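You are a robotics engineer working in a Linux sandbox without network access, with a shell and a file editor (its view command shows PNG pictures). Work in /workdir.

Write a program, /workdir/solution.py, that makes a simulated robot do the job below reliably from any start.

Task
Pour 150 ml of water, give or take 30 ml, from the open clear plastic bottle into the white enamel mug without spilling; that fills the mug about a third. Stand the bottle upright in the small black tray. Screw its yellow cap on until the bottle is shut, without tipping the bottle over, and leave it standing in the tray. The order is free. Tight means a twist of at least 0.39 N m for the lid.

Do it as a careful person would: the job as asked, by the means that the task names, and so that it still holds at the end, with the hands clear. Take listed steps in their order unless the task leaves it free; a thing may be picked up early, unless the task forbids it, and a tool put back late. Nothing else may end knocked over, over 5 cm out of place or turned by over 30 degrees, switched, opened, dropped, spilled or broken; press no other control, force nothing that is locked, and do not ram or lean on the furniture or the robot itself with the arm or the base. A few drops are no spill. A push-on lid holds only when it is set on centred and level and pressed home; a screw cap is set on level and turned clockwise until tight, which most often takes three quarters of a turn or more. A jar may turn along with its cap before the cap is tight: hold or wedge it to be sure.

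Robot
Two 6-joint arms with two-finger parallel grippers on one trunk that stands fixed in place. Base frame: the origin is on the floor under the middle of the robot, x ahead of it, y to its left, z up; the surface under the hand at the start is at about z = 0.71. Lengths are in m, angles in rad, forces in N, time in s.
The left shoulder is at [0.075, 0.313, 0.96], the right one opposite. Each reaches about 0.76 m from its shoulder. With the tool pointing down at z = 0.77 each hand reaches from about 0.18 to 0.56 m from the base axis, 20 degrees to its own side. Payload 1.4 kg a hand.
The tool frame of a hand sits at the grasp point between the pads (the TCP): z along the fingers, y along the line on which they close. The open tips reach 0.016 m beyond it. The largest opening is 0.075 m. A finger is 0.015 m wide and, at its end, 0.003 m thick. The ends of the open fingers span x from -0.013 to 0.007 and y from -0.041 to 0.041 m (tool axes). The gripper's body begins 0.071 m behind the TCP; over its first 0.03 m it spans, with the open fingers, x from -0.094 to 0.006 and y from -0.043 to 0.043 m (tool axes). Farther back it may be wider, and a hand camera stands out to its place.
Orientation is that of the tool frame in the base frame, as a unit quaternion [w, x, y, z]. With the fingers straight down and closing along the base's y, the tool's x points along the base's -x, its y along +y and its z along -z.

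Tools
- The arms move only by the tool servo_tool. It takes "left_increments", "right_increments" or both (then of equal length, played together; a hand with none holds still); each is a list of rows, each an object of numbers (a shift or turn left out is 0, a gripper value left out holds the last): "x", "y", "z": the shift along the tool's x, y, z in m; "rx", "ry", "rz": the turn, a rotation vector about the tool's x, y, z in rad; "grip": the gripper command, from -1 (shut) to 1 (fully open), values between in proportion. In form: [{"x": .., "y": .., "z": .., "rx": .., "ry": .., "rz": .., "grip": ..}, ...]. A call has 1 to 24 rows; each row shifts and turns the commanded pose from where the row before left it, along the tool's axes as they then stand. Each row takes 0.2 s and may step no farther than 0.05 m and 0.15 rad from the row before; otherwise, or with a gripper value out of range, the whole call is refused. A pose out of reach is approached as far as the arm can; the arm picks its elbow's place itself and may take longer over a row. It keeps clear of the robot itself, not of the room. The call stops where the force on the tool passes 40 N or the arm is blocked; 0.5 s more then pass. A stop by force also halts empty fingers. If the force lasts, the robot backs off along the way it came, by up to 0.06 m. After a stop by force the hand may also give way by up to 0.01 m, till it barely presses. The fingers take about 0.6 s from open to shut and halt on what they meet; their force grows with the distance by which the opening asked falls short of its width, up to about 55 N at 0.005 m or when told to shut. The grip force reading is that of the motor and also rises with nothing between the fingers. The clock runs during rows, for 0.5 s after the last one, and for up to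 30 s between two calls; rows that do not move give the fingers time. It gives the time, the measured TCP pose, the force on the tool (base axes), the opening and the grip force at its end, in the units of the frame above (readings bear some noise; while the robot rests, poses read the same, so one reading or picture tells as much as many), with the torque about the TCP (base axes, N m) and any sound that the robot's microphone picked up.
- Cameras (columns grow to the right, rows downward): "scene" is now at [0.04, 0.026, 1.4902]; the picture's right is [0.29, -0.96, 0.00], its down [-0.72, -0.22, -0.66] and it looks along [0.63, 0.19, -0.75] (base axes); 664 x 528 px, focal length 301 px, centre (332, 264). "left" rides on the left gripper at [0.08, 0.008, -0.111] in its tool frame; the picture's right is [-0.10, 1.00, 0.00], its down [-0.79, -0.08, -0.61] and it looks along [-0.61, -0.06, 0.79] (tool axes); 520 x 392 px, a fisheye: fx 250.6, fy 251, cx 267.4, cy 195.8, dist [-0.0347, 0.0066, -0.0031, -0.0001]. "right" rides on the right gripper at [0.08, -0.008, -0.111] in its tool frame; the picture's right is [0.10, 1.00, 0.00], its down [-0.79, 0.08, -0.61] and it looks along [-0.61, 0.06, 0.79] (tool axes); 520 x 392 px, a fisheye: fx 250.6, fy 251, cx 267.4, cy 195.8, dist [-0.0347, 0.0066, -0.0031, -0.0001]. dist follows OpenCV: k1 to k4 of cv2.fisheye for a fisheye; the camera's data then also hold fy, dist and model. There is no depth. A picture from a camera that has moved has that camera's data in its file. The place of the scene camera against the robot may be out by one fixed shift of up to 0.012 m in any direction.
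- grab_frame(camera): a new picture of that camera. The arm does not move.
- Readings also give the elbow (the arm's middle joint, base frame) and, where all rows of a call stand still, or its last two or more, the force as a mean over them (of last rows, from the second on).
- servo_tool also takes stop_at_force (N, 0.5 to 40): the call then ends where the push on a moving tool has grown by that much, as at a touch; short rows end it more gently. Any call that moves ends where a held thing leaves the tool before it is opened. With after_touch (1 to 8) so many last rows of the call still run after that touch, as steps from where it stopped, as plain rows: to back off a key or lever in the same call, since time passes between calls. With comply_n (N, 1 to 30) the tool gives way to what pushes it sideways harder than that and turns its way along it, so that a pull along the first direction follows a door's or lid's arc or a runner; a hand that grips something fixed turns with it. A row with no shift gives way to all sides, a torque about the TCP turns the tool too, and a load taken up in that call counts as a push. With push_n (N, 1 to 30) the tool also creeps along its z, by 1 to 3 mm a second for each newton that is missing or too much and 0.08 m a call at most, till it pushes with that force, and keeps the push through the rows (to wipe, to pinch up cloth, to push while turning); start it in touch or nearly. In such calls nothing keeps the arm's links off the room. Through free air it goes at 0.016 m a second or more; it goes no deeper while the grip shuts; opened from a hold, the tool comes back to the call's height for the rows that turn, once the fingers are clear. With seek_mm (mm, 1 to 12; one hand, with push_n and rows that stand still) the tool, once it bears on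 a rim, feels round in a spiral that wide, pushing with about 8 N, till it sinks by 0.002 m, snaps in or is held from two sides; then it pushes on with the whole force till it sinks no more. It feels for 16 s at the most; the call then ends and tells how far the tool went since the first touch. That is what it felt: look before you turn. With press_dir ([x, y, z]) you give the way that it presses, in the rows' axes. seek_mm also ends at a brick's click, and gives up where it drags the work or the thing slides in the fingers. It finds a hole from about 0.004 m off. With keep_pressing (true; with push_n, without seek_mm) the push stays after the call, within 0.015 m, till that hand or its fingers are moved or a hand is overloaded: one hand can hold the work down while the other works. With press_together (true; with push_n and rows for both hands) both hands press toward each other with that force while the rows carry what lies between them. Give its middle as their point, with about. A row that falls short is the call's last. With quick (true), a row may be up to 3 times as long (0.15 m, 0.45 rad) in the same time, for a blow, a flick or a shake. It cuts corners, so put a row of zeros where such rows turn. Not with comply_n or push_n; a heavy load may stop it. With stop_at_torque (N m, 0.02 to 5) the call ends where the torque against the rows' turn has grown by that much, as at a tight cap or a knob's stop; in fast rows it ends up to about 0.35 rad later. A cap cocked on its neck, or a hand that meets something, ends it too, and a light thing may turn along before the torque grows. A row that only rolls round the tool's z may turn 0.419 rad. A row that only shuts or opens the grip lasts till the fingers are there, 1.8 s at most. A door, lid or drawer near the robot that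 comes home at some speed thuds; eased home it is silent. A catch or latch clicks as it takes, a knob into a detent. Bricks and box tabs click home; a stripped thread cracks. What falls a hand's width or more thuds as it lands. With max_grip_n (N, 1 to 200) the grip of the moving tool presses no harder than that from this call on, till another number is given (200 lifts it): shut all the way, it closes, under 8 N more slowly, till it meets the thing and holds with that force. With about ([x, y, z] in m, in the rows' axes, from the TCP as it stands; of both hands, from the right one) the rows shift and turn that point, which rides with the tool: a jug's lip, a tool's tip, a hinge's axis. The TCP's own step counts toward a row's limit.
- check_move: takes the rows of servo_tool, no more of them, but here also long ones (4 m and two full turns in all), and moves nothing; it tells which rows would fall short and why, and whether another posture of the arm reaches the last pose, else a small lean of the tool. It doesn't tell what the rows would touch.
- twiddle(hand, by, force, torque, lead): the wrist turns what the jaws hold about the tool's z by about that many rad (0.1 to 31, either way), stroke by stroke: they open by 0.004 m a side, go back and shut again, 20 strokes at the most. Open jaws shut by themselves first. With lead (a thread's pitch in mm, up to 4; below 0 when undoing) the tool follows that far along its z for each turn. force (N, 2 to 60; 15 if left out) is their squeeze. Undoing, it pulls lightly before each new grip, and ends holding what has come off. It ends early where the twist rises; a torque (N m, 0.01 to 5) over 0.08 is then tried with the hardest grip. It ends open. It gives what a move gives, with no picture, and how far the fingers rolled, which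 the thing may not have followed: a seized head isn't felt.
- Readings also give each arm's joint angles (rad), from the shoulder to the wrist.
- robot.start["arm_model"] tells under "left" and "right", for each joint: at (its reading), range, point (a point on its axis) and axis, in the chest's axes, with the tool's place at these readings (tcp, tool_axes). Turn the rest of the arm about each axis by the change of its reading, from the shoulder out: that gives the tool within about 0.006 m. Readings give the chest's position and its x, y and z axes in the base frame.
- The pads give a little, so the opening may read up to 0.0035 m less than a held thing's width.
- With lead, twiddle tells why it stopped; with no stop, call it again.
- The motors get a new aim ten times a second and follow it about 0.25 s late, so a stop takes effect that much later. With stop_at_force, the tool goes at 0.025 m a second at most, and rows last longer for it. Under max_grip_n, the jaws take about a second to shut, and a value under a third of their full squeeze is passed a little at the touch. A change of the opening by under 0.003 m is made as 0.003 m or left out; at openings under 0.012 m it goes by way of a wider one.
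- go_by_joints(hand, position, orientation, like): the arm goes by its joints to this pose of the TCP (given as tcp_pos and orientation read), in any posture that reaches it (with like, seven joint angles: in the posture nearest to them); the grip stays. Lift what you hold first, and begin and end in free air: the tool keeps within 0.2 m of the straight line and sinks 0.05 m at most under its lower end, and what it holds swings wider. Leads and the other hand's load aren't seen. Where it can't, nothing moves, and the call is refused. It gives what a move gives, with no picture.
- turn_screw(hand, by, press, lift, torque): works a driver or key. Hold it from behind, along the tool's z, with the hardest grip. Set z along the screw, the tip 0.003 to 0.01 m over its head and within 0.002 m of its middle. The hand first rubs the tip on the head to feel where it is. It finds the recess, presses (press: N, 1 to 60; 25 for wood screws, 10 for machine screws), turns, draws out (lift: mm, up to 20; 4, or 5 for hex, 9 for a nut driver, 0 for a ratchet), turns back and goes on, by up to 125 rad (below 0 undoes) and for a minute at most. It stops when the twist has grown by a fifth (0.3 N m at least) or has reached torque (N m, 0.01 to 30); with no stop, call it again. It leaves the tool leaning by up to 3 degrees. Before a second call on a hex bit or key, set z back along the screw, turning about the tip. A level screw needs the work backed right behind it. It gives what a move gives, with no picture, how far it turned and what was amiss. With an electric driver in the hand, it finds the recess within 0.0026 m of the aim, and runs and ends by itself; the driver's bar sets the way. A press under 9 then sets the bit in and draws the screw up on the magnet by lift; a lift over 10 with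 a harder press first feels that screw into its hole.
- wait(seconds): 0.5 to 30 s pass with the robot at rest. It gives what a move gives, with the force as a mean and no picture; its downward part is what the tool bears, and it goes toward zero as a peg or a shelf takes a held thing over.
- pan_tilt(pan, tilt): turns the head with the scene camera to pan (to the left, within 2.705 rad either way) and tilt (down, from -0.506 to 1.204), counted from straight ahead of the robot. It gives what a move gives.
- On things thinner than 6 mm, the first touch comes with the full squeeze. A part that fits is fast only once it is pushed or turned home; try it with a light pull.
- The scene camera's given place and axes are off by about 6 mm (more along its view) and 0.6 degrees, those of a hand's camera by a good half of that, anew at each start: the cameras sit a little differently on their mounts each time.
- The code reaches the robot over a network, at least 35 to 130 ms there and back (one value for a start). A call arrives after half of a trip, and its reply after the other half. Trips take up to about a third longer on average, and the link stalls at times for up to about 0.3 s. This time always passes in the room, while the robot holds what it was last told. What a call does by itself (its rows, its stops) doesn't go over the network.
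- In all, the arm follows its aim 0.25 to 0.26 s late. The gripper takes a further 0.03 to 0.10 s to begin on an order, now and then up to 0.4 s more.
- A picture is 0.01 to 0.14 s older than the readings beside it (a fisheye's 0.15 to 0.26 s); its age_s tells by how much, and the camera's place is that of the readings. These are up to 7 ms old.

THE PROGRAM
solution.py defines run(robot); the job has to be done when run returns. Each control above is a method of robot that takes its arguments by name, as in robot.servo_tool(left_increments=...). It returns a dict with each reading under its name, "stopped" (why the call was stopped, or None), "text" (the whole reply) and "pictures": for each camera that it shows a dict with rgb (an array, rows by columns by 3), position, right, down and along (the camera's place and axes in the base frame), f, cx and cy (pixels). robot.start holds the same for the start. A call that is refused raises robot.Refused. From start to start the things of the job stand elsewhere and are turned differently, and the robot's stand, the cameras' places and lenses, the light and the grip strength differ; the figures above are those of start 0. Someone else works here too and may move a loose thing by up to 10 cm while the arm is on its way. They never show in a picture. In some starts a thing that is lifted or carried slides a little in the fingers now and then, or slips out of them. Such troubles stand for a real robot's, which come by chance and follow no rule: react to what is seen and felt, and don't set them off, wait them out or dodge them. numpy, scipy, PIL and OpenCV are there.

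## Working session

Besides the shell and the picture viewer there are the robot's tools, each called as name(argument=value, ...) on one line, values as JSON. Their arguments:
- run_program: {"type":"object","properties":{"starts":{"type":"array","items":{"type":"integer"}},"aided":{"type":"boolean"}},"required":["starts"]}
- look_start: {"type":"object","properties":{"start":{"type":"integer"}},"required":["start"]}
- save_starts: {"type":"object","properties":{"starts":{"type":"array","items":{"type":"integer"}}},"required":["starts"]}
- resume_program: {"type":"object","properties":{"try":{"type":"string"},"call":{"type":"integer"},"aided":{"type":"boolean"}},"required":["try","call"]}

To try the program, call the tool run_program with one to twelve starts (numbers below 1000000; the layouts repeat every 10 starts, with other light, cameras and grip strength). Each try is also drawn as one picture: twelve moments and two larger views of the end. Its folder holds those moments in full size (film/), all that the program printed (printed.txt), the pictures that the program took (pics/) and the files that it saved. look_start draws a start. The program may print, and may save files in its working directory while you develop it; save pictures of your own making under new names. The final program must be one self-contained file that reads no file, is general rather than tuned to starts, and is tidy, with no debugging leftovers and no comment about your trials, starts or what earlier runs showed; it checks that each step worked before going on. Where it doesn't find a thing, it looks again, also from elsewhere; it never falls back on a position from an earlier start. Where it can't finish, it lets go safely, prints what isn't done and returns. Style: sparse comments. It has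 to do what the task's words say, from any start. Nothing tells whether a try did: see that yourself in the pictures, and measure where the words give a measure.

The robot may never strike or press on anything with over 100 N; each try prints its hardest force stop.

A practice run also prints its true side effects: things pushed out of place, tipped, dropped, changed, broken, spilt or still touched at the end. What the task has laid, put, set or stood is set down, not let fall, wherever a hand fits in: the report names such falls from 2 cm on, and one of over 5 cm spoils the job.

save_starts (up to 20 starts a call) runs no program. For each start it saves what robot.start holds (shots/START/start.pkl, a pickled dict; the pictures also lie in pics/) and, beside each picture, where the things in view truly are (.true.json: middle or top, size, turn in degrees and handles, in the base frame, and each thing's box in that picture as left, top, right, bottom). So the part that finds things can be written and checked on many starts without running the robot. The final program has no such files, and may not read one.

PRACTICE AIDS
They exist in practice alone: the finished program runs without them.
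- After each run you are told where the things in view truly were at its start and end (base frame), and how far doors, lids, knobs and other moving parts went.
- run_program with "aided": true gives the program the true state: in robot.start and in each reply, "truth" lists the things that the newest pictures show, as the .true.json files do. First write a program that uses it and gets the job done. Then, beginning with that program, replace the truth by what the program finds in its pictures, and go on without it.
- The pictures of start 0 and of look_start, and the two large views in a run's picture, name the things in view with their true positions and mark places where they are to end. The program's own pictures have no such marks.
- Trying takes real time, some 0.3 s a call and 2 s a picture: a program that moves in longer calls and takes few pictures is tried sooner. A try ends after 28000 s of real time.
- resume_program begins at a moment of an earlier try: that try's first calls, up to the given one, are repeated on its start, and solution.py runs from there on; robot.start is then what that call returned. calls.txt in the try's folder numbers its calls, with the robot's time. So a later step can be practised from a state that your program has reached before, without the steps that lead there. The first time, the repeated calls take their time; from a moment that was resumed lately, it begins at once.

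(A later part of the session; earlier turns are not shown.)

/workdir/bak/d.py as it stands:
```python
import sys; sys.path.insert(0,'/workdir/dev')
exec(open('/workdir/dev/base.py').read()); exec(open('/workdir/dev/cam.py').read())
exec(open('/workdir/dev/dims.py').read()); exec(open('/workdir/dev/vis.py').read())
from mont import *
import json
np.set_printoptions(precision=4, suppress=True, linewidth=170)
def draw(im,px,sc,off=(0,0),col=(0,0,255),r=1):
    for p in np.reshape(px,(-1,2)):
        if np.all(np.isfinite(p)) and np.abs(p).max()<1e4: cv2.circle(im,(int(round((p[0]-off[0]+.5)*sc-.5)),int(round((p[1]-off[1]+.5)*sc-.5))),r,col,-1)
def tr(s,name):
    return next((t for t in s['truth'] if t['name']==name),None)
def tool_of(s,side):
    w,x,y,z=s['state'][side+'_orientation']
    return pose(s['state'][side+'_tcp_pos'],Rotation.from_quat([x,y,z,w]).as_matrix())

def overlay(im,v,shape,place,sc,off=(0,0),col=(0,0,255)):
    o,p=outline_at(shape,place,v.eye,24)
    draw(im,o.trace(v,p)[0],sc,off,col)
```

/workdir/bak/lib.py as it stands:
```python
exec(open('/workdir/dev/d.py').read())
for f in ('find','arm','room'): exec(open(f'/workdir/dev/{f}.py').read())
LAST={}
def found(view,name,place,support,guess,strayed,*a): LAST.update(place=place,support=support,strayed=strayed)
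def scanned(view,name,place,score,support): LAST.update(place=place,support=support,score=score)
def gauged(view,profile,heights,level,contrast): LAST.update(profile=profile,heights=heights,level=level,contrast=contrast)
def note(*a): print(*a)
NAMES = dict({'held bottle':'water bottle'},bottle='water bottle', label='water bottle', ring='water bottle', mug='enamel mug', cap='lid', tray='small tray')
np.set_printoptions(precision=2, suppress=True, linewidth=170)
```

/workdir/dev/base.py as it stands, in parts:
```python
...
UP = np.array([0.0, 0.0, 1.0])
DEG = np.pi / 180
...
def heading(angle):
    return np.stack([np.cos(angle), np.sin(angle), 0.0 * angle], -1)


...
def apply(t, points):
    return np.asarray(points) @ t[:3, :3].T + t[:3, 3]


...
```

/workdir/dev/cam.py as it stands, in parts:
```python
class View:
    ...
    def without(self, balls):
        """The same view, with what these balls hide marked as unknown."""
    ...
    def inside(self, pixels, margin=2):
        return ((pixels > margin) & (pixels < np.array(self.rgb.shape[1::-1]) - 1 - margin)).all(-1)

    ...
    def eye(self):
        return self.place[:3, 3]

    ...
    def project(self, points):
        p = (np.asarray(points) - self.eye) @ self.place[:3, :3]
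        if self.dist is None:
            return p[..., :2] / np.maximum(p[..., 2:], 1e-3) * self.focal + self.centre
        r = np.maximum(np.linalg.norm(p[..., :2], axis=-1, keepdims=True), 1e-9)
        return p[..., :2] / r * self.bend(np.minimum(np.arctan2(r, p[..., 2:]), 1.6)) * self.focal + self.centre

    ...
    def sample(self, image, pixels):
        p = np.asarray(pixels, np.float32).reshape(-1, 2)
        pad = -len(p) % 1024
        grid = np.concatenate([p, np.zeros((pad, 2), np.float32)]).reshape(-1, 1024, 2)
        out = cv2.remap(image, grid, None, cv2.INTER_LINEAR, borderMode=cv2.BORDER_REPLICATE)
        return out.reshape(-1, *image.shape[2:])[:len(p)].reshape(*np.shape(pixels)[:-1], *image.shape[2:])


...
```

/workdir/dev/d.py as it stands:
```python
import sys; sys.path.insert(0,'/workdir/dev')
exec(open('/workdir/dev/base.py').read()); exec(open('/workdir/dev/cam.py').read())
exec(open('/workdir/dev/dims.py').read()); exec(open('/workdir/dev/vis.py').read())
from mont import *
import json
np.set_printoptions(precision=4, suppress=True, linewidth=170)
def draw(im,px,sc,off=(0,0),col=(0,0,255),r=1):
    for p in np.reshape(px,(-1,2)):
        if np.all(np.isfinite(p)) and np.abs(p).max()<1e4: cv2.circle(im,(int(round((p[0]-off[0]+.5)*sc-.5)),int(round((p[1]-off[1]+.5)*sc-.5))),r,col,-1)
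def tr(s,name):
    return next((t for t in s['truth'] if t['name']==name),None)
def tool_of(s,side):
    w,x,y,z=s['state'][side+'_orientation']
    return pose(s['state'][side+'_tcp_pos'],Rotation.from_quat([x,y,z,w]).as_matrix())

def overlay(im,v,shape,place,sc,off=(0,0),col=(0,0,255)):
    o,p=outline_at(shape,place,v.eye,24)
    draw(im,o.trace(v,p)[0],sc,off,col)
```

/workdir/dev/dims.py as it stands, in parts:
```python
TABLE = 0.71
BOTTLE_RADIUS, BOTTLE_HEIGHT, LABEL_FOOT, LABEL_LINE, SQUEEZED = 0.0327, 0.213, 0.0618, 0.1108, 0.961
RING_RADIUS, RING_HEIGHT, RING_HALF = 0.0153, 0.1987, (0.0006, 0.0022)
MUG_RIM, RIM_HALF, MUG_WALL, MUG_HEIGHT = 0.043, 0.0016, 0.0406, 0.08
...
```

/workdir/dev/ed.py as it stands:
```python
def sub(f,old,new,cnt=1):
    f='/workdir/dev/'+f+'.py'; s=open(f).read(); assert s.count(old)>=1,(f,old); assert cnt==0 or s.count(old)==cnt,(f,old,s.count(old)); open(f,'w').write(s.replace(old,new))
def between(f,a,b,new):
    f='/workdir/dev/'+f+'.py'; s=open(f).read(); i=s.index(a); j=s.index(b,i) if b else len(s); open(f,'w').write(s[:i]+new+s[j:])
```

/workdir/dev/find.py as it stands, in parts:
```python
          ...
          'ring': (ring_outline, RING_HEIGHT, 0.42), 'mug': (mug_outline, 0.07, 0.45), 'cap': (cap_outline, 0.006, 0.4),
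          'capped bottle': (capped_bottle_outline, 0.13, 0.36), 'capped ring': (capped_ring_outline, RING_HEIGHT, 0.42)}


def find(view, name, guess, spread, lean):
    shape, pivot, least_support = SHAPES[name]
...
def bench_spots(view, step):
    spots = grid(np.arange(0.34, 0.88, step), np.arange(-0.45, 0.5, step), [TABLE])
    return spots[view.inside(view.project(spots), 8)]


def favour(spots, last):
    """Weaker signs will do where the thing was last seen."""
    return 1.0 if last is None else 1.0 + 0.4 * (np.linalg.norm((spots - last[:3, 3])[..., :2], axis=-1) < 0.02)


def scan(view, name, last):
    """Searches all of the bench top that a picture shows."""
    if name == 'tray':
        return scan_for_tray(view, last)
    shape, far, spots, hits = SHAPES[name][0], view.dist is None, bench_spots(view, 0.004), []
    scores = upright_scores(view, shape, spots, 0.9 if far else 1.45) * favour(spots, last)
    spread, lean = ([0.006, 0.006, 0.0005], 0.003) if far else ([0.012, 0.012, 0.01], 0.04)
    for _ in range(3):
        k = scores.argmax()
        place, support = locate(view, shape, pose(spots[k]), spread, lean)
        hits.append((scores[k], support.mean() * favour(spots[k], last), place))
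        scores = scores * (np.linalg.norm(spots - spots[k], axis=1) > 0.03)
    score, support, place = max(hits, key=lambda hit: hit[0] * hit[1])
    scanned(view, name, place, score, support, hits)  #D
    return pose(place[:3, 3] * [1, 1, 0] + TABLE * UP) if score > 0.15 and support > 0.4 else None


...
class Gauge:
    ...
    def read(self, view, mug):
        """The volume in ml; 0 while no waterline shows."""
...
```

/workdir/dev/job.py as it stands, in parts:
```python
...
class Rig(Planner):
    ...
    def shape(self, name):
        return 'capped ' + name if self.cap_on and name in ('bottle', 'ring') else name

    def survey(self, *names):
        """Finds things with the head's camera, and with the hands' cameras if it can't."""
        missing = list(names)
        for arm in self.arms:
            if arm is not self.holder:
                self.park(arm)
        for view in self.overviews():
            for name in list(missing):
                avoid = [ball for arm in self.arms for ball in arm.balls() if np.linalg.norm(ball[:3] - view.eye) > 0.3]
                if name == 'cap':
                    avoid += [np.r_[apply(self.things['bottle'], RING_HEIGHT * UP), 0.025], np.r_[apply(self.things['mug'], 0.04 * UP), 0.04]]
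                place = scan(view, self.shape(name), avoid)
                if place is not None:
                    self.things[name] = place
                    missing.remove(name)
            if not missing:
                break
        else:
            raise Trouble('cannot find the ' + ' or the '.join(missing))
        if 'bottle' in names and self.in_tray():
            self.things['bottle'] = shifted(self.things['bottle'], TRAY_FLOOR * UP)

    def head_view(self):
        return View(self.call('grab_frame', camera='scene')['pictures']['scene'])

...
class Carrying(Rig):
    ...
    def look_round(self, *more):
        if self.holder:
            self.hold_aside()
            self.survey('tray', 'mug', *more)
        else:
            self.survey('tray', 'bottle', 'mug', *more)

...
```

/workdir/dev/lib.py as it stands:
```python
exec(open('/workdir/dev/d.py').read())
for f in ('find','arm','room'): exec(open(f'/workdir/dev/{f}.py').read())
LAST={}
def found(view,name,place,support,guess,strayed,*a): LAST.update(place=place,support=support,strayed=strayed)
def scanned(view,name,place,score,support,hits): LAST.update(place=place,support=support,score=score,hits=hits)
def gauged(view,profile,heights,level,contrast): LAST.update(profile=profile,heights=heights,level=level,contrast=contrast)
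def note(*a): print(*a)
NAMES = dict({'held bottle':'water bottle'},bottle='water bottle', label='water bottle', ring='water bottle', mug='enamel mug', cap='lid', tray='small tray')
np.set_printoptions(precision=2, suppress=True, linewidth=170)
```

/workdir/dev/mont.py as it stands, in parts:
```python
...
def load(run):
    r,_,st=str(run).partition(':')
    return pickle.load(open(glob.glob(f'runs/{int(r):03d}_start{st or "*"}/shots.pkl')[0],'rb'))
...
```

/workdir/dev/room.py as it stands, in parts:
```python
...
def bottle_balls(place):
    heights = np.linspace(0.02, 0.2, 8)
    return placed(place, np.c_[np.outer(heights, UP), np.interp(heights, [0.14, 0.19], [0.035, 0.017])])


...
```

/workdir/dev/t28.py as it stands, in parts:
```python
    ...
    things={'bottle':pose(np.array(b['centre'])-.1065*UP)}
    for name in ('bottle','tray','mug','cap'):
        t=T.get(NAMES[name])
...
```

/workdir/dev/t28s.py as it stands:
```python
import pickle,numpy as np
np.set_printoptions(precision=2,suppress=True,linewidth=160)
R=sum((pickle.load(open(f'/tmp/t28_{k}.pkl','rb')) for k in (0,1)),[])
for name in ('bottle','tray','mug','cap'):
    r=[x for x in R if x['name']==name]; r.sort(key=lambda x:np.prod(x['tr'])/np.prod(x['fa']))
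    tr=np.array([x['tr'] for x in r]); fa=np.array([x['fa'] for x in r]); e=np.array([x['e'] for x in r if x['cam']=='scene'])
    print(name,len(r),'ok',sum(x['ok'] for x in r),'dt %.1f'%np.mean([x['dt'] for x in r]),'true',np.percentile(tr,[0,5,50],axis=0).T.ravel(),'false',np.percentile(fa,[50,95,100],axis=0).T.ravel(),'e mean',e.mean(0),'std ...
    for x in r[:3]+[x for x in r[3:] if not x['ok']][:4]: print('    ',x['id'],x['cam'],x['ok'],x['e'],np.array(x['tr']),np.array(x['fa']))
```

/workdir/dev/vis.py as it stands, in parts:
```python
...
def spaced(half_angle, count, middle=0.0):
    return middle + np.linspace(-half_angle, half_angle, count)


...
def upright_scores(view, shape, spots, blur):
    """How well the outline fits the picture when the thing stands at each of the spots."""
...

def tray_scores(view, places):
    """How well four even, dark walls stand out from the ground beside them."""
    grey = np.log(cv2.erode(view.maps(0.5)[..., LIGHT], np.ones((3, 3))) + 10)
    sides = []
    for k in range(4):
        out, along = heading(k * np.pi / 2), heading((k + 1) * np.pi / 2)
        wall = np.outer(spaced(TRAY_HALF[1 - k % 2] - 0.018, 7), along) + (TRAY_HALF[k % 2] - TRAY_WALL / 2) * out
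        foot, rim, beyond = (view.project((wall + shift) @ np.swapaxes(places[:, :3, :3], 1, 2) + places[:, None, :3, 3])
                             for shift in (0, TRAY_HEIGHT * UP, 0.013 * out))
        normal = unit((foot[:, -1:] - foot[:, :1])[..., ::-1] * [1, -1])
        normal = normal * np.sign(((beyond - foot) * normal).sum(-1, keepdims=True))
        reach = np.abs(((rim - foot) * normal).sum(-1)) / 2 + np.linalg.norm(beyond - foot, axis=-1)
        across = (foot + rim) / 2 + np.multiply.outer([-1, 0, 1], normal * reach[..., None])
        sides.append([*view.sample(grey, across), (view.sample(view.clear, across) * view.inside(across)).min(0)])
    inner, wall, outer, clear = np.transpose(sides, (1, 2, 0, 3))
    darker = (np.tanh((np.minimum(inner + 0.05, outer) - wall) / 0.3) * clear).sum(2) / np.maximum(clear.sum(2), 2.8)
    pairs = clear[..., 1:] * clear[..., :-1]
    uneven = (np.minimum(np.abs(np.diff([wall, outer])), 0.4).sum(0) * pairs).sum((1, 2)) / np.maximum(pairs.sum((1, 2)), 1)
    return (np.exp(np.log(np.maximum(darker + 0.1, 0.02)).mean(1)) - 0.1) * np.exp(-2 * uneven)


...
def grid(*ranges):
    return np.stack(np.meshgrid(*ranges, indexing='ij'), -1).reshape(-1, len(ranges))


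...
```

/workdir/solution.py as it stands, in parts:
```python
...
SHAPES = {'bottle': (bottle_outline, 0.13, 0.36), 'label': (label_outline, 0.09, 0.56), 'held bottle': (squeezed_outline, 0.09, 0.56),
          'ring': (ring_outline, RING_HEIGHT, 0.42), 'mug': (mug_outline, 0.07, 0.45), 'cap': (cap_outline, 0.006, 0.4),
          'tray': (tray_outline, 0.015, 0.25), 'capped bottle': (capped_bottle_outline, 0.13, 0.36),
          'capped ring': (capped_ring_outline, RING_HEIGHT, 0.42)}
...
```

View /workdir/dev/m0.png

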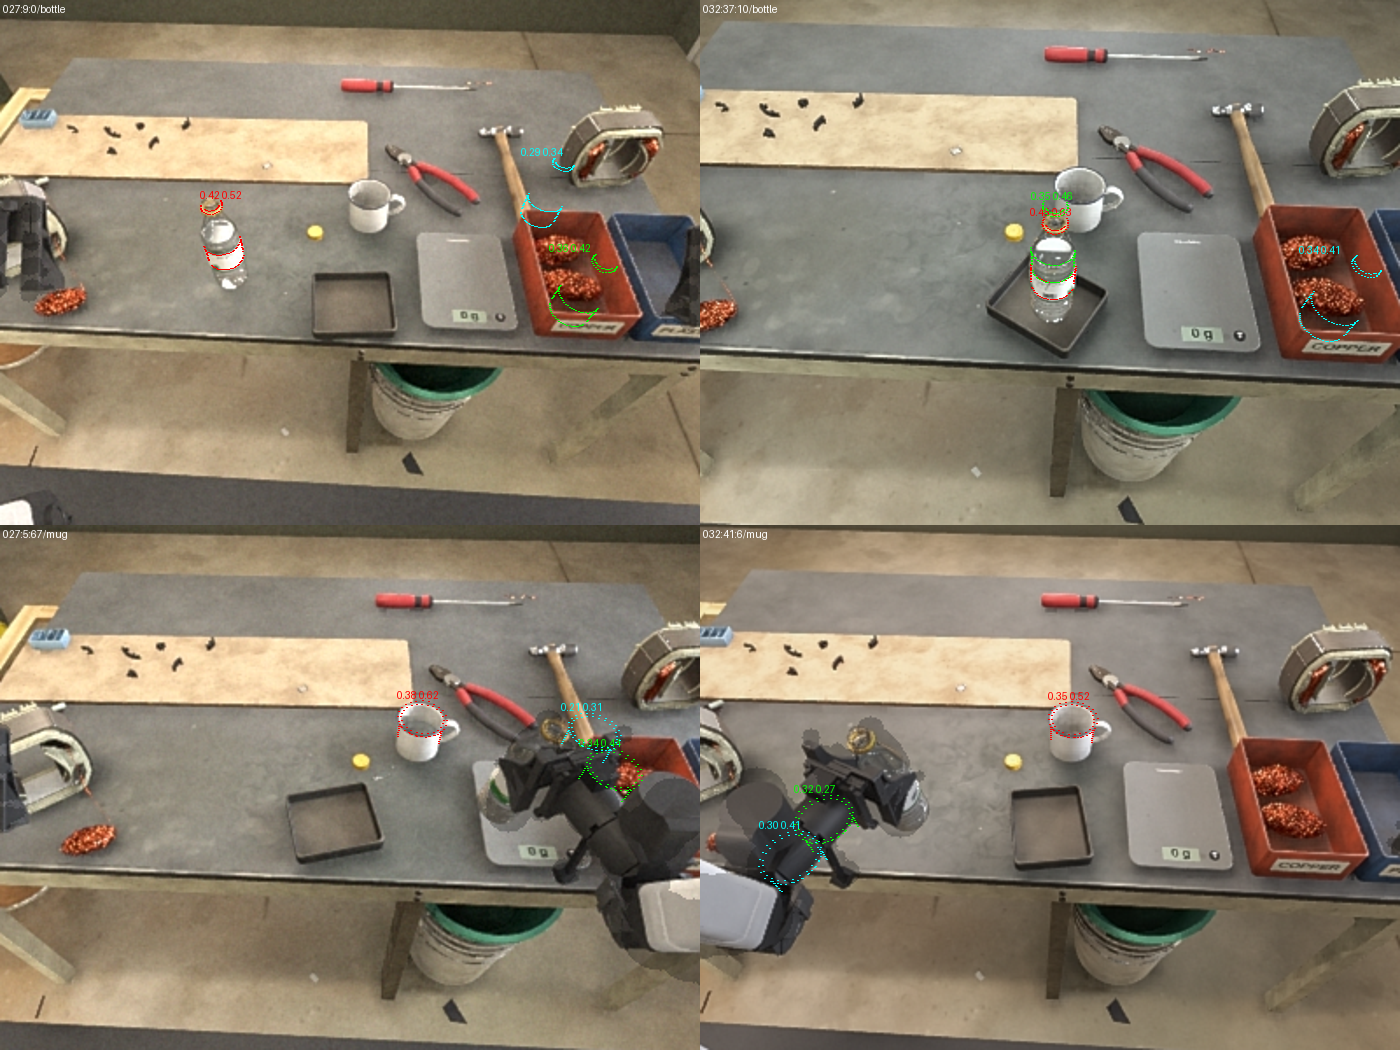

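```bash
cd /workdir; cat > dev/t30.py <<'EOF'
import sys,time
exec(open('/workdir/dev/lib.py').read())
D=[o for o in pickle.load(open('/workdir/dev/set.pkl','rb')) if int(o['id'][:3])>=18]
def pale(view, spots, radius, heights):
    least = cv2.GaussianBlur(view.rgb.min(2).astype(np.float32), (0, 0), 0.7)
    toward = np.arctan2(*(view.eye - spots)[:, 1::-1].T)
    face = spots[:, None, None] + radius * heading(toward[:, None, None] + spaced(0.9, 5)[:, None]) + np.outer(heights, UP)
    return np.median(view.sample(least, view.project(face)), axis=(1, 2)), np.median(view.sample(least, view.project(bench_spots(view,.02))))
R={'bottle':[],'mug':[]}
for o in D:
    v=View(o['pic'],o['place']); T=o['truth']
    for name,r,h in (('bottle',BOTTLE_RADIUS,np.linspace(.07,.10,3)),('mug',MUG_WALL,np.linspace(.02,.065,3))):
        for n,p,_ in []: pass
        t=T[NAMES[name]]
        if name=='bottle' and t['centre'][2]>.83: continue
        c=np.array(t['centre'][:2])-(.0153*heading(t['yaw']*DEG)[:2] if name=='mug' else 0)
        if not v.inside(v.project(np.r_[c,.75]),15): continue
        sp=np.r_[c,TABLE]+grid(spaced(.024,13),spaced(.024,13),[0]); s=upright_scores(v,SHAPES[name][0],sp,.9)
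        a,b=pale(v,sp[[s.argmax()]],r,h); R[name].append((a[0]/b,a[0],b,o['id']))
for n,r in R.items():
    r.sort(); print(n,np.percentile([x[0] for x in r],[0,3,10,50,100]),[(round(float(x[0]),2),int(x[1]),int(x[2]),x[3]) for x in r[:6]])
EOF
python3 dev/t30.py
```

```text
bottle [1.23 1.28 1.35 1.52 1.93] [(1.23, 150, 122, '027:6:92'), (1.24, 149, 120, '032:41:10'), (1.26, 182, 144, '028:31:10'), (1.27, 151, 119, '032:41:11'), (1.28, 156, 122, '027:6:65'), (1.3, 179, 137, '032:30:57')]
mug [0.44 0.66 1.02 1.35 1.68] [(0.44, 47, 107, '026:8:51'), (0.45, 47, 105, '026:1:53'), (0.47, 54, 115, '022:0:45'), (0.51, 63, 124, '024:7:51'), (0.51, 59, 115, '022:0:46'), (0.57, 64, 113, '024:7:7')]
```

```bash
cd /workdir; sed -i "s/for x in r\[:6\]/for x in r[:30]/" dev/t30.py; python3 dev/t30.py | tail -1; cat dev/sc.py | head -30; python3 dev/sc.py "026:8:51 024:7:7 032:38:26 032:38:0" 4 340 raw
```

```text
mug [0.44 0.66 1.02 1.35 1.68] [(0.44, 47, 107, '026:8:51'), (0.45, 47, 105, '026:1:53'), (0.47, 54, 115, '022:0:45'), (0.51, 63, 124, '024:7:51'), (0.51, 59, 115, '022:0:46'), (0.57, 64, 113, '024:7:7'), (0.65, 59, 92, '026:8:8'), (0.65, 60, 93, '023:3:42'), (0.67, 66, 98, '024:8:7'), (0.76, 76, 100, '026:1:8'), (0.83, 97, 117, '022:0:47'), (0.84, 84, 101, '023:1:7'), (0.85, 84, 100, '021:0:42'), (0.85, 94, 110, '026:2:8'), (0.86, 95, 111, '026:2:26'), (0.86, 95, 111, '026:2:14'), (0.86, 93, 108, '023:2:6'), (0.88, 108, 122, '024:9:46'), (0.92, 100, 108, '026:9:10'), (0.92, 99, 107, '024:5:58'), (0.92, 109, 118, '032:38:17'), (0.93, 113, 122, '026:9:66'), (0.94, 105, 112, '029:20:12'), (0.95, 100, 106, '026:5:59'), (1.0, 131, 131, '022:0:48'), (1.02, 102, 99, '023:1:8'), (1.06, 119, 113, '024:8:9'), (1.06, 145, 137, '032:30:57'), (1.06, 125, 118, '032:38:26'), (1.06, 102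, 96, '023:3:44')]
exec(open('/workdir/dev/lib.py').read())
# sc.py "RUN:START:i,j ..." cols size [raw]: scene crops around the work area
cols=int(sys.argv[2]); size=int(sys.argv[3]); raw=len(sys.argv)>4; ims=[]
for w in sys.argv[1].split():
    p=w.split(':'); S=load(':'.join(p[:2]))
    for i in map(int,p[2].split(',')):
        s=S[i]; v=View(s['pic'],s.get('place'))
        if s['camera']=='scene':
            c=v.project([0.6,-0.03,0.75]); h=62; off=(c-h).astype(int); crop=(*off,*(off+2*h)); sc=size/(2*h)
        else: off=(0,0); crop=None; sc=size/v.rgb.shape[1]
        im=bgr(s,sc,crop,f"{p[0]}:{p[1]}:{i%len(S)} {s['camera']} {s['tag']}")
        if not raw:
            for f in s['fits']: overlay(im,v,SHAPES[f[0]][0],f[1],sc,off)
        ims.append(im)
mont(ims,cols)
```

View /workdir/dev/m0.png

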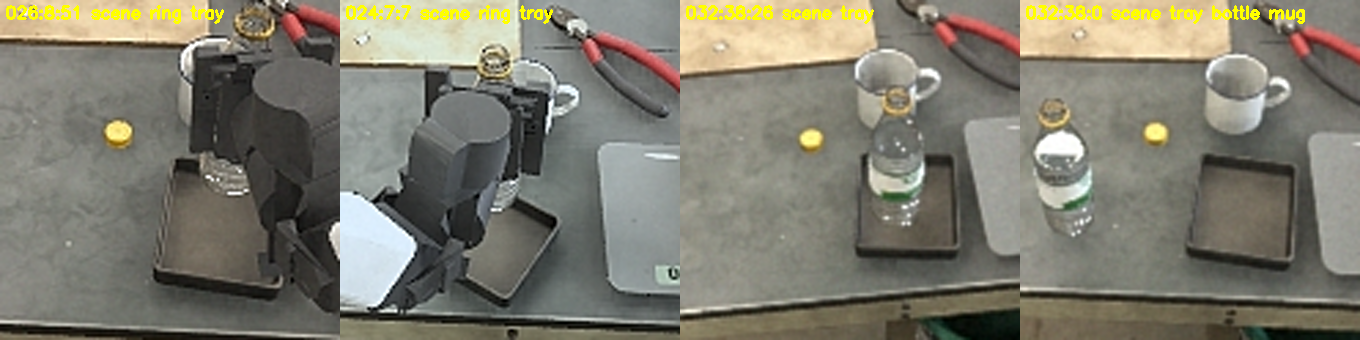

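```bash
cd /workdir; cat > /tmp/e.py <<'EOF'
exec(open('/workdir/dev/ed.py').read())
sub('vis','def tray_scores(','''def paleness(view, spots, radius, heights):
    """How much whiter than the bench the near face of a cylinder at each spot looks."""
    toward = np.arctan2(view.eye[1] - spots[:, 1], view.eye[0] - spots[:, 0])
    face = spots[:, None, None] + radius * heading(toward[:, None, None] + spaced(0.9, 5)[:, None]) + np.outer(heights, UP)
    white = view.rgb.min(2).astype(np.float32)
    return np.percentile(view.sample(white, view.project(face)), 65, axis=(1, 2)) / np.median(view.sample(white, view.project(spots)))


def tray_scores(''')
sub('find',"""    spread, lean = ([0.006, 0.006, 0.0005], 0.003) if far""","""    if name in WHITE_FACES:
        scores *= np.minimum(paleness(view, spots, *WHITE_FACES[name]) / 1.15, 1) ** 2
    spread, lean = ([0.006, 0.006, 0.0005], 0.003) if far""")
sub('find',"""RING_HEIGHT, 0.42)}
""","""RING_HEIGHT, 0.42)}
LABEL_FACE = BOTTLE_RADIUS, (0.07, 0.085, 0.1)
WHITE_FACES = {'bottle': LABEL_FACE, 'capped bottle': LABEL_FACE, 'mug': (MUG_WALL, (0.02, 0.04, 0.06))}
""")
EOF
python3 /tmp/e.py; export OMP_NUM_THREADS=1 OPENBLAS_NUM_THREADS=1; sed -i "s/for name in ('bottle','tray','mug','cap'):/for name in sys.argv[2].split(','):/" dev/t28.py; sed -i "s/^    r=\[x for x in R if x\['name'\]==name\]; /    r=[x for x in R if x['name']==name]\n    if not r: continue\n    /" dev/t28s.py;  (python3 dev/t28.py 0 bottle,mug & python3 dev/t28.py 1 bottle,mug; wait); python3 dev/t28s.py
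```

```text
bottle 74 ok 72 dt 0.8 true [0.33 0.38 0.52 0.36 0.5  0.69] false [0.2  0.27 0.35 0.27 0.42 0.46] e mean [9.1 0.2] std [7.56 5.91] max [23.35 11.87]
     032:38:12 left True [13.45  9.05] [0.43 0.54] [0.35 0.36]
     032:37:10 scene True [  3.49 -11.21] [0.45 0.63] [0.27 0.46]
     032:38:27 left True [12.86 12.9 ] [0.51 0.58] [0.35 0.35]
     032:34:0 scene False [ 9.46 -0.91] [0.33 0.36] [0.19 0.24]
     032:34:6 scene False [ 8.27 -1.15] [0.35 0.39] [0.17 0.2 ]
mug 123 ok 123 dt 0.7 true [0.27 0.33 0.43 0.46 0.53 0.64] false [0.19 0.3  0.34 0.24 0.4  0.48] e mean [ 8.37 -1.48] std [9.08 6.62] max [24.6  13.65]
     032:38:26 scene True [23.51 -9.13] [0.27 0.47] [0.25 0.29]
     027:9:61 scene True [16.05 -4.41] [0.35 0.55] [0.3  0.33]
     032:41:6 scene True [-4.   -4.62] [0.35 0.52] [0.32 0.27]
```

```bash
cd /workdir; cat > /tmp/e.py <<'EOF'
exec(open('/workdir/dev/ed.py').read())
sub('find',"hits.append((scores[k], support.mean() * favour(spots[k], last), place))","hits.append((scores[k], support.mean(), place))")
sub('find',"if score > 0.15 and support > 0.4 else None","if score * support > 0.11 else None")
between('job',"            for name in list(missing):","                if place is not None:","""            for name in list(missing):
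                place = scan(view.without(self.screens(name, view.eye)), self.shape(name), self.things.get(name))
""")
sub('job',"""    def head_view(self):""","""    def screens(self, name, eye):
        \"\"\"Balls round what may hide this thing or be taken for it.\"\"\"
        balls = [ball for arm in self.arms for ball in arm.balls() if np.linalg.norm(ball[:3] - eye) > 0.3]
        if name == 'cap':
            balls += [np.r_[apply(self.things[other], height * UP), radius]
                      for other, height, radius in (('bottle', RING_HEIGHT, 0.028), ('mug', 0.04, 0.04)) if other in self.things]
        elif name != 'bottle' and 'bottle' in self.things:
            balls += list(bottle_balls(self.things['bottle']))
        return np.array(balls)

    def head_view(self):""")
sub('job',"self.survey('tray', 'bottle', 'mug', *more)","self.survey('bottle', 'tray', 'mug', *more)")
EOF
python3 /tmp/e.py; grep -v "level\|mount\|  mug\|tilt\|volume\|scan\|settle" runs/032_start36/log.txt | grep -n "short\|TROUBLE" | cut -c1-260 | head -12; ls dev/e1*.py; cat dev/e12.py
```

```text
2:[19s c6 p0] !! short ["left hand out of reach, approached as far as the arm can: row 4 (row 4: the arm would meet the robot's body; short by 0.01 m and 0.0 rad)"]
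5:[21s c9 p1] !! short ["left hand out of reach, approached as far as the arm can: row 1 (row 1: the arm would meet the robot's body; short by 0.021 m and 0.017 rad)"]
8:[23s c12 p2] !! short ["left hand out of reach, approached as far as the arm can: row 1 (row 1: the arm would meet the robot's body; short by 0.014 m and 0.0 rad)"]
9:[24s c13 p2] !! short ["left hand out of reach, approached as far as the arm can: row 1 (row 1: the arm would meet the robot's body; short by 0.012 m and 0.017 rad)"]
10:[25s c14 p2] !! short ["left hand out of reach, approached as far as the arm can: row 1 (row 1: the arm would meet the robot's body; short by 0.012 m and 0.017 rad)"]
11:[26s c15 p2] !! short ["left hand out of reach, approached as far as the arm can: row 1 (row 1: the arm would meet the robot's body; short by 0.012 m and 0.017 rad)"]
12:[27s c16 p2] !! short ["left hand out of reach, approached as far as the arm can: row 1 (row 1: the arm would meet the robot's body; short by 0.012 m and 0.017 rad)"]
14:[29s c19 p3] !! short ["left hand out of reach, approached as far as the arm can: row 1 (row 1: the arm would meet the robot's body; short by 0.012 m and 0.017 rad)"]
15:[29s c20 p3] !! short ["left hand out of reach, approached as far as the arm can: row 1 (row 1: the arm would meet the robot's body; short by 0.012 m and 0.017 rad)"]
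16:[30s c21 p3] !! short ["left hand out of reach, approached as far as the arm can: row 1 (row 1: the arm would meet the robot's body; short by 0.013 m and 0.017 rad)"]
18:[32s c24 p4] !! short ["left hand out of reach, approached as far as the arm can: row 1 (row 1: the arm would meet the robot's body; short by 0.012 m and 0.017 rad)"]
19:[33s c25 p4] !! short ["left hand out of reach, approached as far as the arm can: row 1 (row 1: the arm would meet the robot's body; short by 0.012 m and 0.017 rad)"]
dev/e1.py
dev/e10.py
dev/e11.py
dev/e12.py

def run(robot):
    import re
    job = Job(robot)
    for a in job.arms: job.park(a)
    out = []
    rnd = np.random.default_rng(0)
    for i in range(260):
        arm = job.arms[i % 2]
        y = -arm.inward * rnd.uniform(-0.1, 0.45); z = rnd.uniform(0.8, 1.1); pitch = rnd.choice([12, 12, 12, 30, 50]) * DEG
        p0 = np.array([0.52, y, z]); yaw = arm.bearing(p0) + rnd.uniform(-0.7, 0.7)
        t0 = pose(p0, tool_axes(yaw, pitch))
        if joints_for(arm.base, t0)[1] < 0.005: continue
        ts = [blend(arm.aim, shifted(t0, max(0, 1.0 - z) * UP), 1.0), t0] + [shifted(t0, -0.014 * k * heading(yaw)) for k in range(1, 23)]
        rows, last = [], arm.aim
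        for t in ts:
            s = inverse(last) @ t; last = t
            rows.append(dict(zip(('x', 'y', 'z', 'rx', 'ry', 'rz'), np.r_[s[:3, 3], turn_vector(s[:3, :3])].tolist())))
        try:
            r = robot.check_move(**{arm.side + '_increments': rows})
        except robot.Refused as e:
            print('refused', e); continue
        if i < 4: print(r['text'][:600])
        out.append((arm.side, arm.base, ts, r['text']))
    pickle.dump(out, open('cm.pkl', 'wb'))
```

```bash
cd /workdir; for r in runs/03[0-3]*; do n=$(grep -c "!! short" $r/log.txt 2>/dev/null); [ "$n" != 0 ] && echo $r $n; done; grep -l "out of reach" runs/0[2-3]*/calls.txt | head -20; head -c 600 runs/032_start36/calls.txt; echo; python3 - <<'EOF'
import pickle,glob,re,collections
f=glob.glob('/workdir/runs/033*/cm.pkl'); print(f)
D=pickle.load(open(f[0],'rb')); C=collections.Counter(re.sub(r'[\d.]+','#',t)[:200] for *_,t in D)
for k,v in C.most_common(8): print(v,k)
EOF
```

```text
runs/032_start36 94
1 3.2 s servo_tool
2 6.6 s servo_tool
3 7.8 s pan_tilt
4 7.8 s grab_frame
5 17.7 s servo_tool
6 19.1 s servo_tool
7 20.2 s wait
8 20.2 s grab_frame
9 21.4 s servo_tool
10 22.5 s wait
11 22.6 s grab_frame
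12 23.4 s servo_tool
13 24.2 s servo_tool
14 25.0 s servo_tool
15 25.8 s servo_tool
16 26.6 s servo_tool
17 27.6 s wait
18 27.7 s grab_frame
19 28.6 s servo_tool
20 29.3 s servo_tool
21 30.1 s servo_tool
22 31.2 s wait
23 31.2 s grab_frame
24 32.1 s servo_tool
25 32.9 s servo_tool
26 33.7 s servo_tool
27 36.8 s servo_tool
28 39.0 s servo_tool
29 40.2 s servo_tool
30 41.0 s servo_tool
31 42.7 s
['/workdir/runs/033_start36/cm.pkl']
116 every row is in reach
9 left hand would fall short: row # (row #: joint # at its end (# is at the shoulder); short by # m and # rad; no clear posture reaches the last pose from here; it does with the tool turned by [#, #, #]
6 right hand would fall short: row #, #, #, #, #, #, # (row #: the arm would meet the robot's body; short by # m and # rad; no clear posture reaches the last pose from here; it does with the tool turned
6 left hand would fall short: row #, #, #, # (row #: joint # at its end (# is at the shoulder); short by # m and # rad; no clear posture reaches the last pose from here; it does with the tool turned by 
5 right hand would fall short: row #, #, #, # (row #: joint # at its end (# is at the shoulder); short by # m and # rad; no clear posture reaches the last pose from here; it does with the tool turned by
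5 left hand would fall short: row #, #, #, #, #, #, # (row #: the arm would meet the robot's body; short by # m and # rad; no clear posture reaches the last pose from here; it does with the tool turned 
4 left hand would fall short: row #, #, #, #, # (row #: joint # at its end (# is at the shoulder); short by # m and # rad; no clear posture reaches the last pose from here; it does with the tool turned 
4 left hand would fall short: row #, #, #, #, #, #, #, # (row #: the arm would meet the robot's body; short by # m and # rad; no clear posture reaches the last pose from here; it does with the tool turn
```

```bash
cd /workdir; grep -v "level\|mount\|  mug\|scan\|settle\|!! short\|  ring\|  cap \|held bottle\|  label\|  bottle" runs/032_start34/log.txt | cut -c1-190 | sed -n 1,125p
```

```text
[23s c10 p2] plans [('left', np.float64(0.003), np.float64(-0.091)), ('right', np.float64(0.004), np.float64(0.019))]
[30s c13 p3] align right [ 2.18 -4.68 -7.82] [-0.13  1.4   1.15]
[33s c16 p4] align right [-1.88 -0.76  0.23] [ 1.83 -0.29  0.07]
[42s c24 p5] gripped right [646.95   0.04 818.73] err [0.09 1.07 0.73] W 0.42 lead 2 w 0.0589 ('true', [0.651, -0.007, 0.817], 0)
[46s c26 p5] !! servo_tool stopped in row 3 (right hand): the held thing left the tool; the commanded pose is now the measured one None
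[46s c26 p5] down right [651.44   5.   877.78] err [0. 0. 0.] W 0.00 lead 6 w 0.0412 ('true', [0.651, -0.007, 0.817], 3)
[51s c30 p5] TROUBLE the right arm stopped: stopped in row 3 (right hand): the held thing left the tool; the commanded pose is now the measured one
[61s c35 p7] plans [('left', np.float64(0.001), np.float64(-0.092)), ('right', np.float64(0.001), np.float64(0.019))]
[70s c39 p8] align right [12.97 -0.3   2.12] [2.33 1.02 0.79]
[73s c42 p9] align right [12.27  0.56  2.02] [2.54 1.17 0.83]
[88s c58 p11] gripped right [656.48  -1.46 820.27] err [0.24 0.39 0.82] W 0.04 lead 15 w 0.06 ('true', [0.647, -0.005, 0.817], 0)
[92s c60 p11] !! servo_tool stopped in row 3 (right hand): the held thing left the tool; the commanded pose is now the measured one None
[92s c60 p11] down right [665.09   0.93 881.83] err [0. 0. 0.] W 0.00 lead 9 w 0.042 ('true', [0.645, -0.003, 0.817], 2)
[96s c64 p11] TROUBLE the right arm stopped: stopped in row 3 (right hand): the held thing left the tool; the commanded pose is now the measured one
[103s c67 p12] plans [('left', np.float64(0.001), np.float64(-0.092)), ('right', np.float64(0.006), np.float64(0.019))]
[113s c70 p13] align right [21.62 -9.45 -5.18] [0.94 2.07 0.2 ]
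[116s c73 p14] align right [16.95 -5.84  0.88] [ 2.34  0.85 -0.63]
[127s c84 p16] gripped right [655.67  -4.35 817.12] err [-0.2   0.09 -1.43] W -0.25 lead 6 w 0.0594 ('true', [0.644, -0.007, 0.817], 0)
[131s c86 p16] !! servo_tool stopped in row 3 (right hand): the held thing left the tool; the commanded pose is now the measured one None
[131s c86 p16] down right [660.14   0.76 872.75] err [0. 0. 0.] W 0.00 lead 8 w 0.0447 ('true', [0.644, -0.006, 0.817], 3)
[135s c90 p16] TROUBLE the right arm stopped: stopped in row 3 (right hand): the held thing left the tool; the commanded pose is now the measured one
[141s c93 p17] plans [('left', np.float64(0.002), np.float64(-0.091)), ('right', np.float64(0.007), np.float64(0.02))]
[151s c96 p18] align right [24.05 -9.89 -4.18] [ 1.48  2.21 -0.24]
[154s c99 p19] align right [19.33 -6.71  1.5 ] [ 2.57  1.25 -0.8 ]
[166s c111 p21] gripped right [651.68  -1.76 818.85] err [0.45 1.88 0.34] W 0.19 lead 8 w 0.0589 ('true', [0.639, -0.005, 0.817], 0)
[171s c115 p22]     in hand [  5.49   0.45 108.17] [-0.02  0.36  0.08]
[174s c117 p22] lifted right [623.51 -15.27 916.57] err [-0.83  1.51 -1.39] W 5.37 lead 59 w 0.0589 ('true', [0.609, -0.016, 0.911], 2)
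[179s c120 p23]     in hand [  5.63   0.34 108.85] [-0.03  1.27  0.14]
[194s c127 p25]     in hand [  5.69   0.43 108.76] [ 0.01  1.24 -0.05]
[197s c130 p26]     in hand [  5.72   0.4  108.66] [ 0.02  1.06 -0.08]
[199s c132 p27] tilt 56.0 read 56.2 true 54 lip [ -8.81  -9.33 236.73] true [-12.83  -9.58 237.49] W 4.06 lead 19
[200s c134 p28] tilt 60.9 read 61.6 true 59 lip [ -7.94 -10.28 219.29] true [-12.54  -8.84 221.14] W 5.10 lead 22
[200s c134 p28]       volume 0 seen 0 step 12.0 lost 0
[202s c136 p29] tilt 65.3 read 64.5 true 62 lip [ -8.53  -8.83 213.19] true [-13.59  -8.78 213.96] W 4.58 lead 18
[202s c136 p29]       volume 0 seen 0 step 12.0 lost 0
[203s c138 p30] tilt 68.7 read 68.9 true 67 lip [ -6.9   -9.51 197.62] true [-10.79  -7.36 198.11] W 3.73 lead 22
[203s c138 p30]       volume 0 seen 0 step 12.0 lost 0
[204s c140 p31]     in hand [  5.66   0.42 108.74] [ 0.02  1.19 -0.09]
[204s c141 p32] tilt 71.1 read 71.0 true 69 lip [ -7.9   -8.79 189.19] true [-11.66  -8.03 189.5 ] W 3.93 lead 20
[204s c141 p32]       volume 0 seen 0 step 12.0 lost 0
[205s c143 p33] tilt 72.9 read 72.5 true 70 lip [ -6.57  -9.44 186.86] true [-11.18  -6.99 188.68] W 3.27 lead 15
[205s c143 p33]       volume 0 seen 0 step 12.0 lost 0
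[206s c145 p34] tilt 74.2 read 74.5 true 73 lip [ -9.3   -9.18 173.48] true [-13.98  -8.5  173.18] W 2.66 lead 20
[206s c145 p34]       volume 0 seen 0 step 12.0 lost 0
[207s c147 p35] tilt 75.4 read 75.0 true 73 lip [ -9.09 -10.67 173.19] true [-13.97  -8.52 173.18] W 3.17 lead 20
[207s c147 p35]       volume 0 seen 0 step 12.0 lost 22
[208s c149 p36]     in hand [  5.56   0.47 108.45] [-0.01  0.84  0.04]
[208s c150 p37] tilt 76.4 read 76.3 true 74 lip [ -8.53  -7.98 169.2 ] true [-13.23  -6.87 170.34] W 4.46 lead 21
[208s c150 p37]       volume 0 seen 0 step 12.0 lost 33
[210s c152 p38] tilt 77.2 read 77.5 true 76 lip [ -7.6  -10.58 166.72] true [-12.27  -7.99 165.64] W 4.21 lead 21
[210s c152 p38]       volume 0 seen 0 step 12.0 lost 25
[211s c154 p39] tilt 78.1 read 78.3 true 76 lip [ -8.23  -8.25 164.2 ] true [-12.64  -7.66 164.64] W 3.24 lead 20
[211s c154 p39]       volume 0 seen 0 step 12.0 lost 37
[212s c156 p40] tilt 78.8 read 78.7 true 77 lip [ -6.68 -11.18 160.95] true [-11.79  -8.11 159.78] W 2.77 lead 20
[212s c156 p40]       volume 0 seen 0 step 12.0 lost 45
[213s c158 p41]     in hand [  5.61   0.48 108.67] [-0.01  1.12  0.03]
[213s c159 p42] tilt 79.5 read 79.8 true 78 lip [ -9.32  -7.4  152.98] true [-13.76  -7.02 152.92] W 4.00 lead 23
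[213s c159 p42]       volume 0 seen 0 step 12.0 lost 23
[214s c161 p43] tilt 80.2 read 80.4 true 78 lip [ -8.55 -10.72 156.28] true [-13.6   -8.02 156.92] W 4.34 lead 24
[214s c161 p43]       volume 0 seen 0 step 12.0 lost 3
[215s c163 p44] tilt 80.8 read 80.3 true 78 lip [ -5.71  -6.47 161.57] true [-10.89  -5.91 161.92] W 3.16 lead 18
[215s c163 p44]       volume 0 seen 0 step 12.0 lost 25
[216s c165 p45] tilt 81.4 read 81.2 true 79 lip [ -8.82 -11.54 151.91] true [-13.4   -8.99 153.05] W 3.30 lead 13
[216s c165 p45]       volume 0 seen 0 step 12.0 lost 40
[217s c167 p46]     in hand [  5.57   0.52 108.39] [-0.01  0.69  0.07]
[217s c168 p47] tilt 82.0 read 82.3 true 80 lip [ -9.24  -6.44 148.77] true [-14.44  -6.08 150.18] W 2.31 lead 19
[217s c168 p47]       volume 0 seen 0 step 12.0 lost 56
[218s c170 p48] tilt 82.5 read 82.6 true 81 lip [ -7.42 -12.25 150.11] true [-11.95  -8.1  150.31] W 3.19 lead 16
[218s c170 p48]       volume 0 seen 0 step 12.0 lost 49
[220s c172 p49] tilt 83.1 read 83.3 true 81 lip [ -7.91  -6.8  149.6 ] true [-12.88  -6.43 150.31] W 2.36 lead 14
[220s c172 p49]       volume 0 seen 0 step 12.0 lost 77
[221s c174 p50] tilt 83.6 read 84.2 true 82 lip [ -8.58 -10.82 147.78] true [-13.23  -8.78 147.44] W 2.37 lead 22
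[221s c174 p50]       volume 110 seen 0 step 12.0 lost 110
[222s c176 p51]     in hand [  5.56   0.53 108.33] [-0.02  0.62  0.08]
[222s c177 p52] tilt 83.8 read 83.0 true 81 lip [ -6.92  -6.96 153.37] true [-11.78  -6.52 152.31] W 2.49 lead 27
[222s c177 p52]       volume 112 seen 46 step 2.5 lost 122
[223s c179 p53] tilt 84.1 read 84.2 true 82 lip [ -8.28 -10.59 150.19] true [-13.46  -7.58 151.44] W 2.32 lead 16
[223s c179 p53]       volume 121 seen 53 step 8.2 lost 138
[224s c181 p54] tilt 84.3 read 84.4 true 82 lip [ -7.05  -6.81 149.06] true [-12.38  -6.78 149.44] W 3.35 lead 17
[224s c181 p54]       volume 124 seen 58 step 3.7 lost 121
[225s c183 p55] tilt 84.5 read 84.8 true 83 lip [ -8.53 -11.97 147.82] true [-14.34  -8.64 147.57] W 2.77 lead 18
[225s c183 p55]       volume 130 seen 66 step 5.2 lost 128
[226s c185 p56]     in hand [  5.6    0.52 108.4 ] [-0.01  0.7   0.07]
[226s c186 p57] tilt 84.7 read 84.6 true 83 lip [ -8.3   -7.21 147.46] true [-13.63  -6.53 146.57] W 3.17 lead 30
[226s c186 p57]       volume 133 seen 63 step 3.4 lost 114
[228s c188 p58] tilt 84.8 read 85.3 true 83 lip [ -7.36 -11.44 149.23] true [-12.92  -8.01 148.57] W 3.63 lead 30
[228s c188 p58]       volume 137 seen 78 step 3.7 lost 93
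[228s c190 p59] tilt 84.9 read 85.0 true 83 lip [ -8.23  -6.99 150.27] true [-13.65  -6.52 148.57] W 3.14 lead 27
[228s c190 p59]       volume 140 seen 90 step 2.8 lost 81
[229s c192 p60] tilt 85.1 read 85.0 true 83 lip [ -8.55 -10.81 149.17] true [-13.54  -8.47 148.57] W 3.55 lead 26
[229s c192 p60]       volume 142 seen 87 step 2.7 lost 61
[230s c194 p61]     in hand [  5.61   0.55 108.42] [-0.02  0.74  0.09]
[230s c195 p62] tilt 85.2 read 84.9 true 83 lip [ -6.49  -7.43 154.05] true [-12.26  -6.85 153.57] W 2.23 lead 19
[230s c195 p62]       volume 144 seen 90 step 2.2 lost 80
[232s c197 p63] tilt 85.3 read 85.8 true 84 lip [ -9.57 -11.2  144.87] true [-14.33  -8.66 144.7 ] W 3.33 lead 19
[232s c197 p63]       volume 146 seen 87 step 2.0 lost 70
[233s c199 p64] tilt 85.3 read 85.0 true 83 lip [ -7.27  -6.33 152.24] true [-12.99  -5.23 151.57] W 2.34 lead 25
[233s c199 p64]       volume 148 seen 90 step 2.0 lost 84
[236s c202 p65] tilt 73.3 read 73.9 true 72 lip [ -9.96 -11.25 174.03] true [-14.89  -8.05 173.02] W 3.54 lead 26
[236s c202 p65] final volume 99.46924796962946
[241s c203 p65] TROUBLE there is too little water in the mug
[253s c208 p66]     in hand [  6.95   0.37 111.98] [-0.02 -0.51  0.1 ]
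[254s c210 p67] plans [('left', np.float64(0.019), np.float64(-0.09)), ('right', 0.03, np.float64(0.021))]
[262s c213 p68]     in hand [ 12.69   0.69 119.75] [-0.06 -2.72  0.27]
[274s c219 p70]     in hand [ 12.84   0.46 119.84] [-0.05 -2.56  0.22]
[277s c222 p71]     in hand [ 12.94   0.58 119.5 ] [-0.08 -3.07  0.31]
[281s c225 p72] tilt 81.0 read 81.0 true 79 lip [ -3.43 -10.28 154.64] true [ -8.19 -11.21 155.05] W 2.68 lead 25
[281s c225 p72]       volume 97 seen 97 step 12.0 lost 0
[282s c227 p73] tilt 81.6 read 81.6 true 80 lip [ -4.16 -12.59 151.67] true [ -8.38 -12.66 152.18] W 2.81 lead 22
[282s c227 p73]       volume 102 seen 102 step 12.0 lost 0
[283s c229 p74] tilt 82.0 read 82.3 true 81 lip [ -3.32 -10.31 146.98] true [ -8.62 -11.16 146.31] W 2.54 lead 27
[283s c229 p74]       volume 99 seen 99 step 9.2 lost 0
[284s c231 p75]     in hand [ 12.88   0.7  119.41] [-0.08 -3.22  0.34]
[284s c232 p76] tilt 82.6 read 83.1 true 82 lip [ -5.49 -13.3  142.79] true [ -9.76 -12.38 141.44] W 2.97 lead 38
[284s c232 p76]       volume 95 seen 95 step 12.0 lost 0
[285s c234 p77] tilt 83.1 read 83.1 true 81 lip [ -3.45 -11.11 149.46] true [ -8.21 -11.3  148.31] W 2.95 lead 45
[285s c234 p77]       volume 97 seen 97 step 12.0 lost 0
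[286s c236 p78] tilt 83.7 read 83.3 true 82 lip [ -4.22 -11.42 149.61] true [ -9.12 -12.26 147.44] W 3.26 lead 40
[286s c236 p78]       volume 95 seen 95 step 11.4 lost 0
[287s c238 p79] tilt 84.2 read 84.3 true 83 lip [ -4.12 -12.35 148.16] true [ -8.98 -12.28 147.57] W 3.51 lead 41
[287s c238 p79]       volume 95 seen 95 step 12.0 lost -5
[288s c240 p80]     in hand [ 12.87   0.69 119.4 ] [-0.08 -3.22  0.31]
[288s c241 p81] tilt 84.7 read 85.2 true 84 lip [ -4.06 -10.91 149.78] true [ -8.27 -11.19 148.7 ] W 3.27 lead 38
[288s c241 p81]       volume 97 seen 97 step 12.0 lost -9
[289s c243 p82] tilt 85.2 read 84.9 true 83 lip [ -2.7  -12.51 152.28] true [ -8.18 -11.22 151.57] W 3.17 lead 34
```

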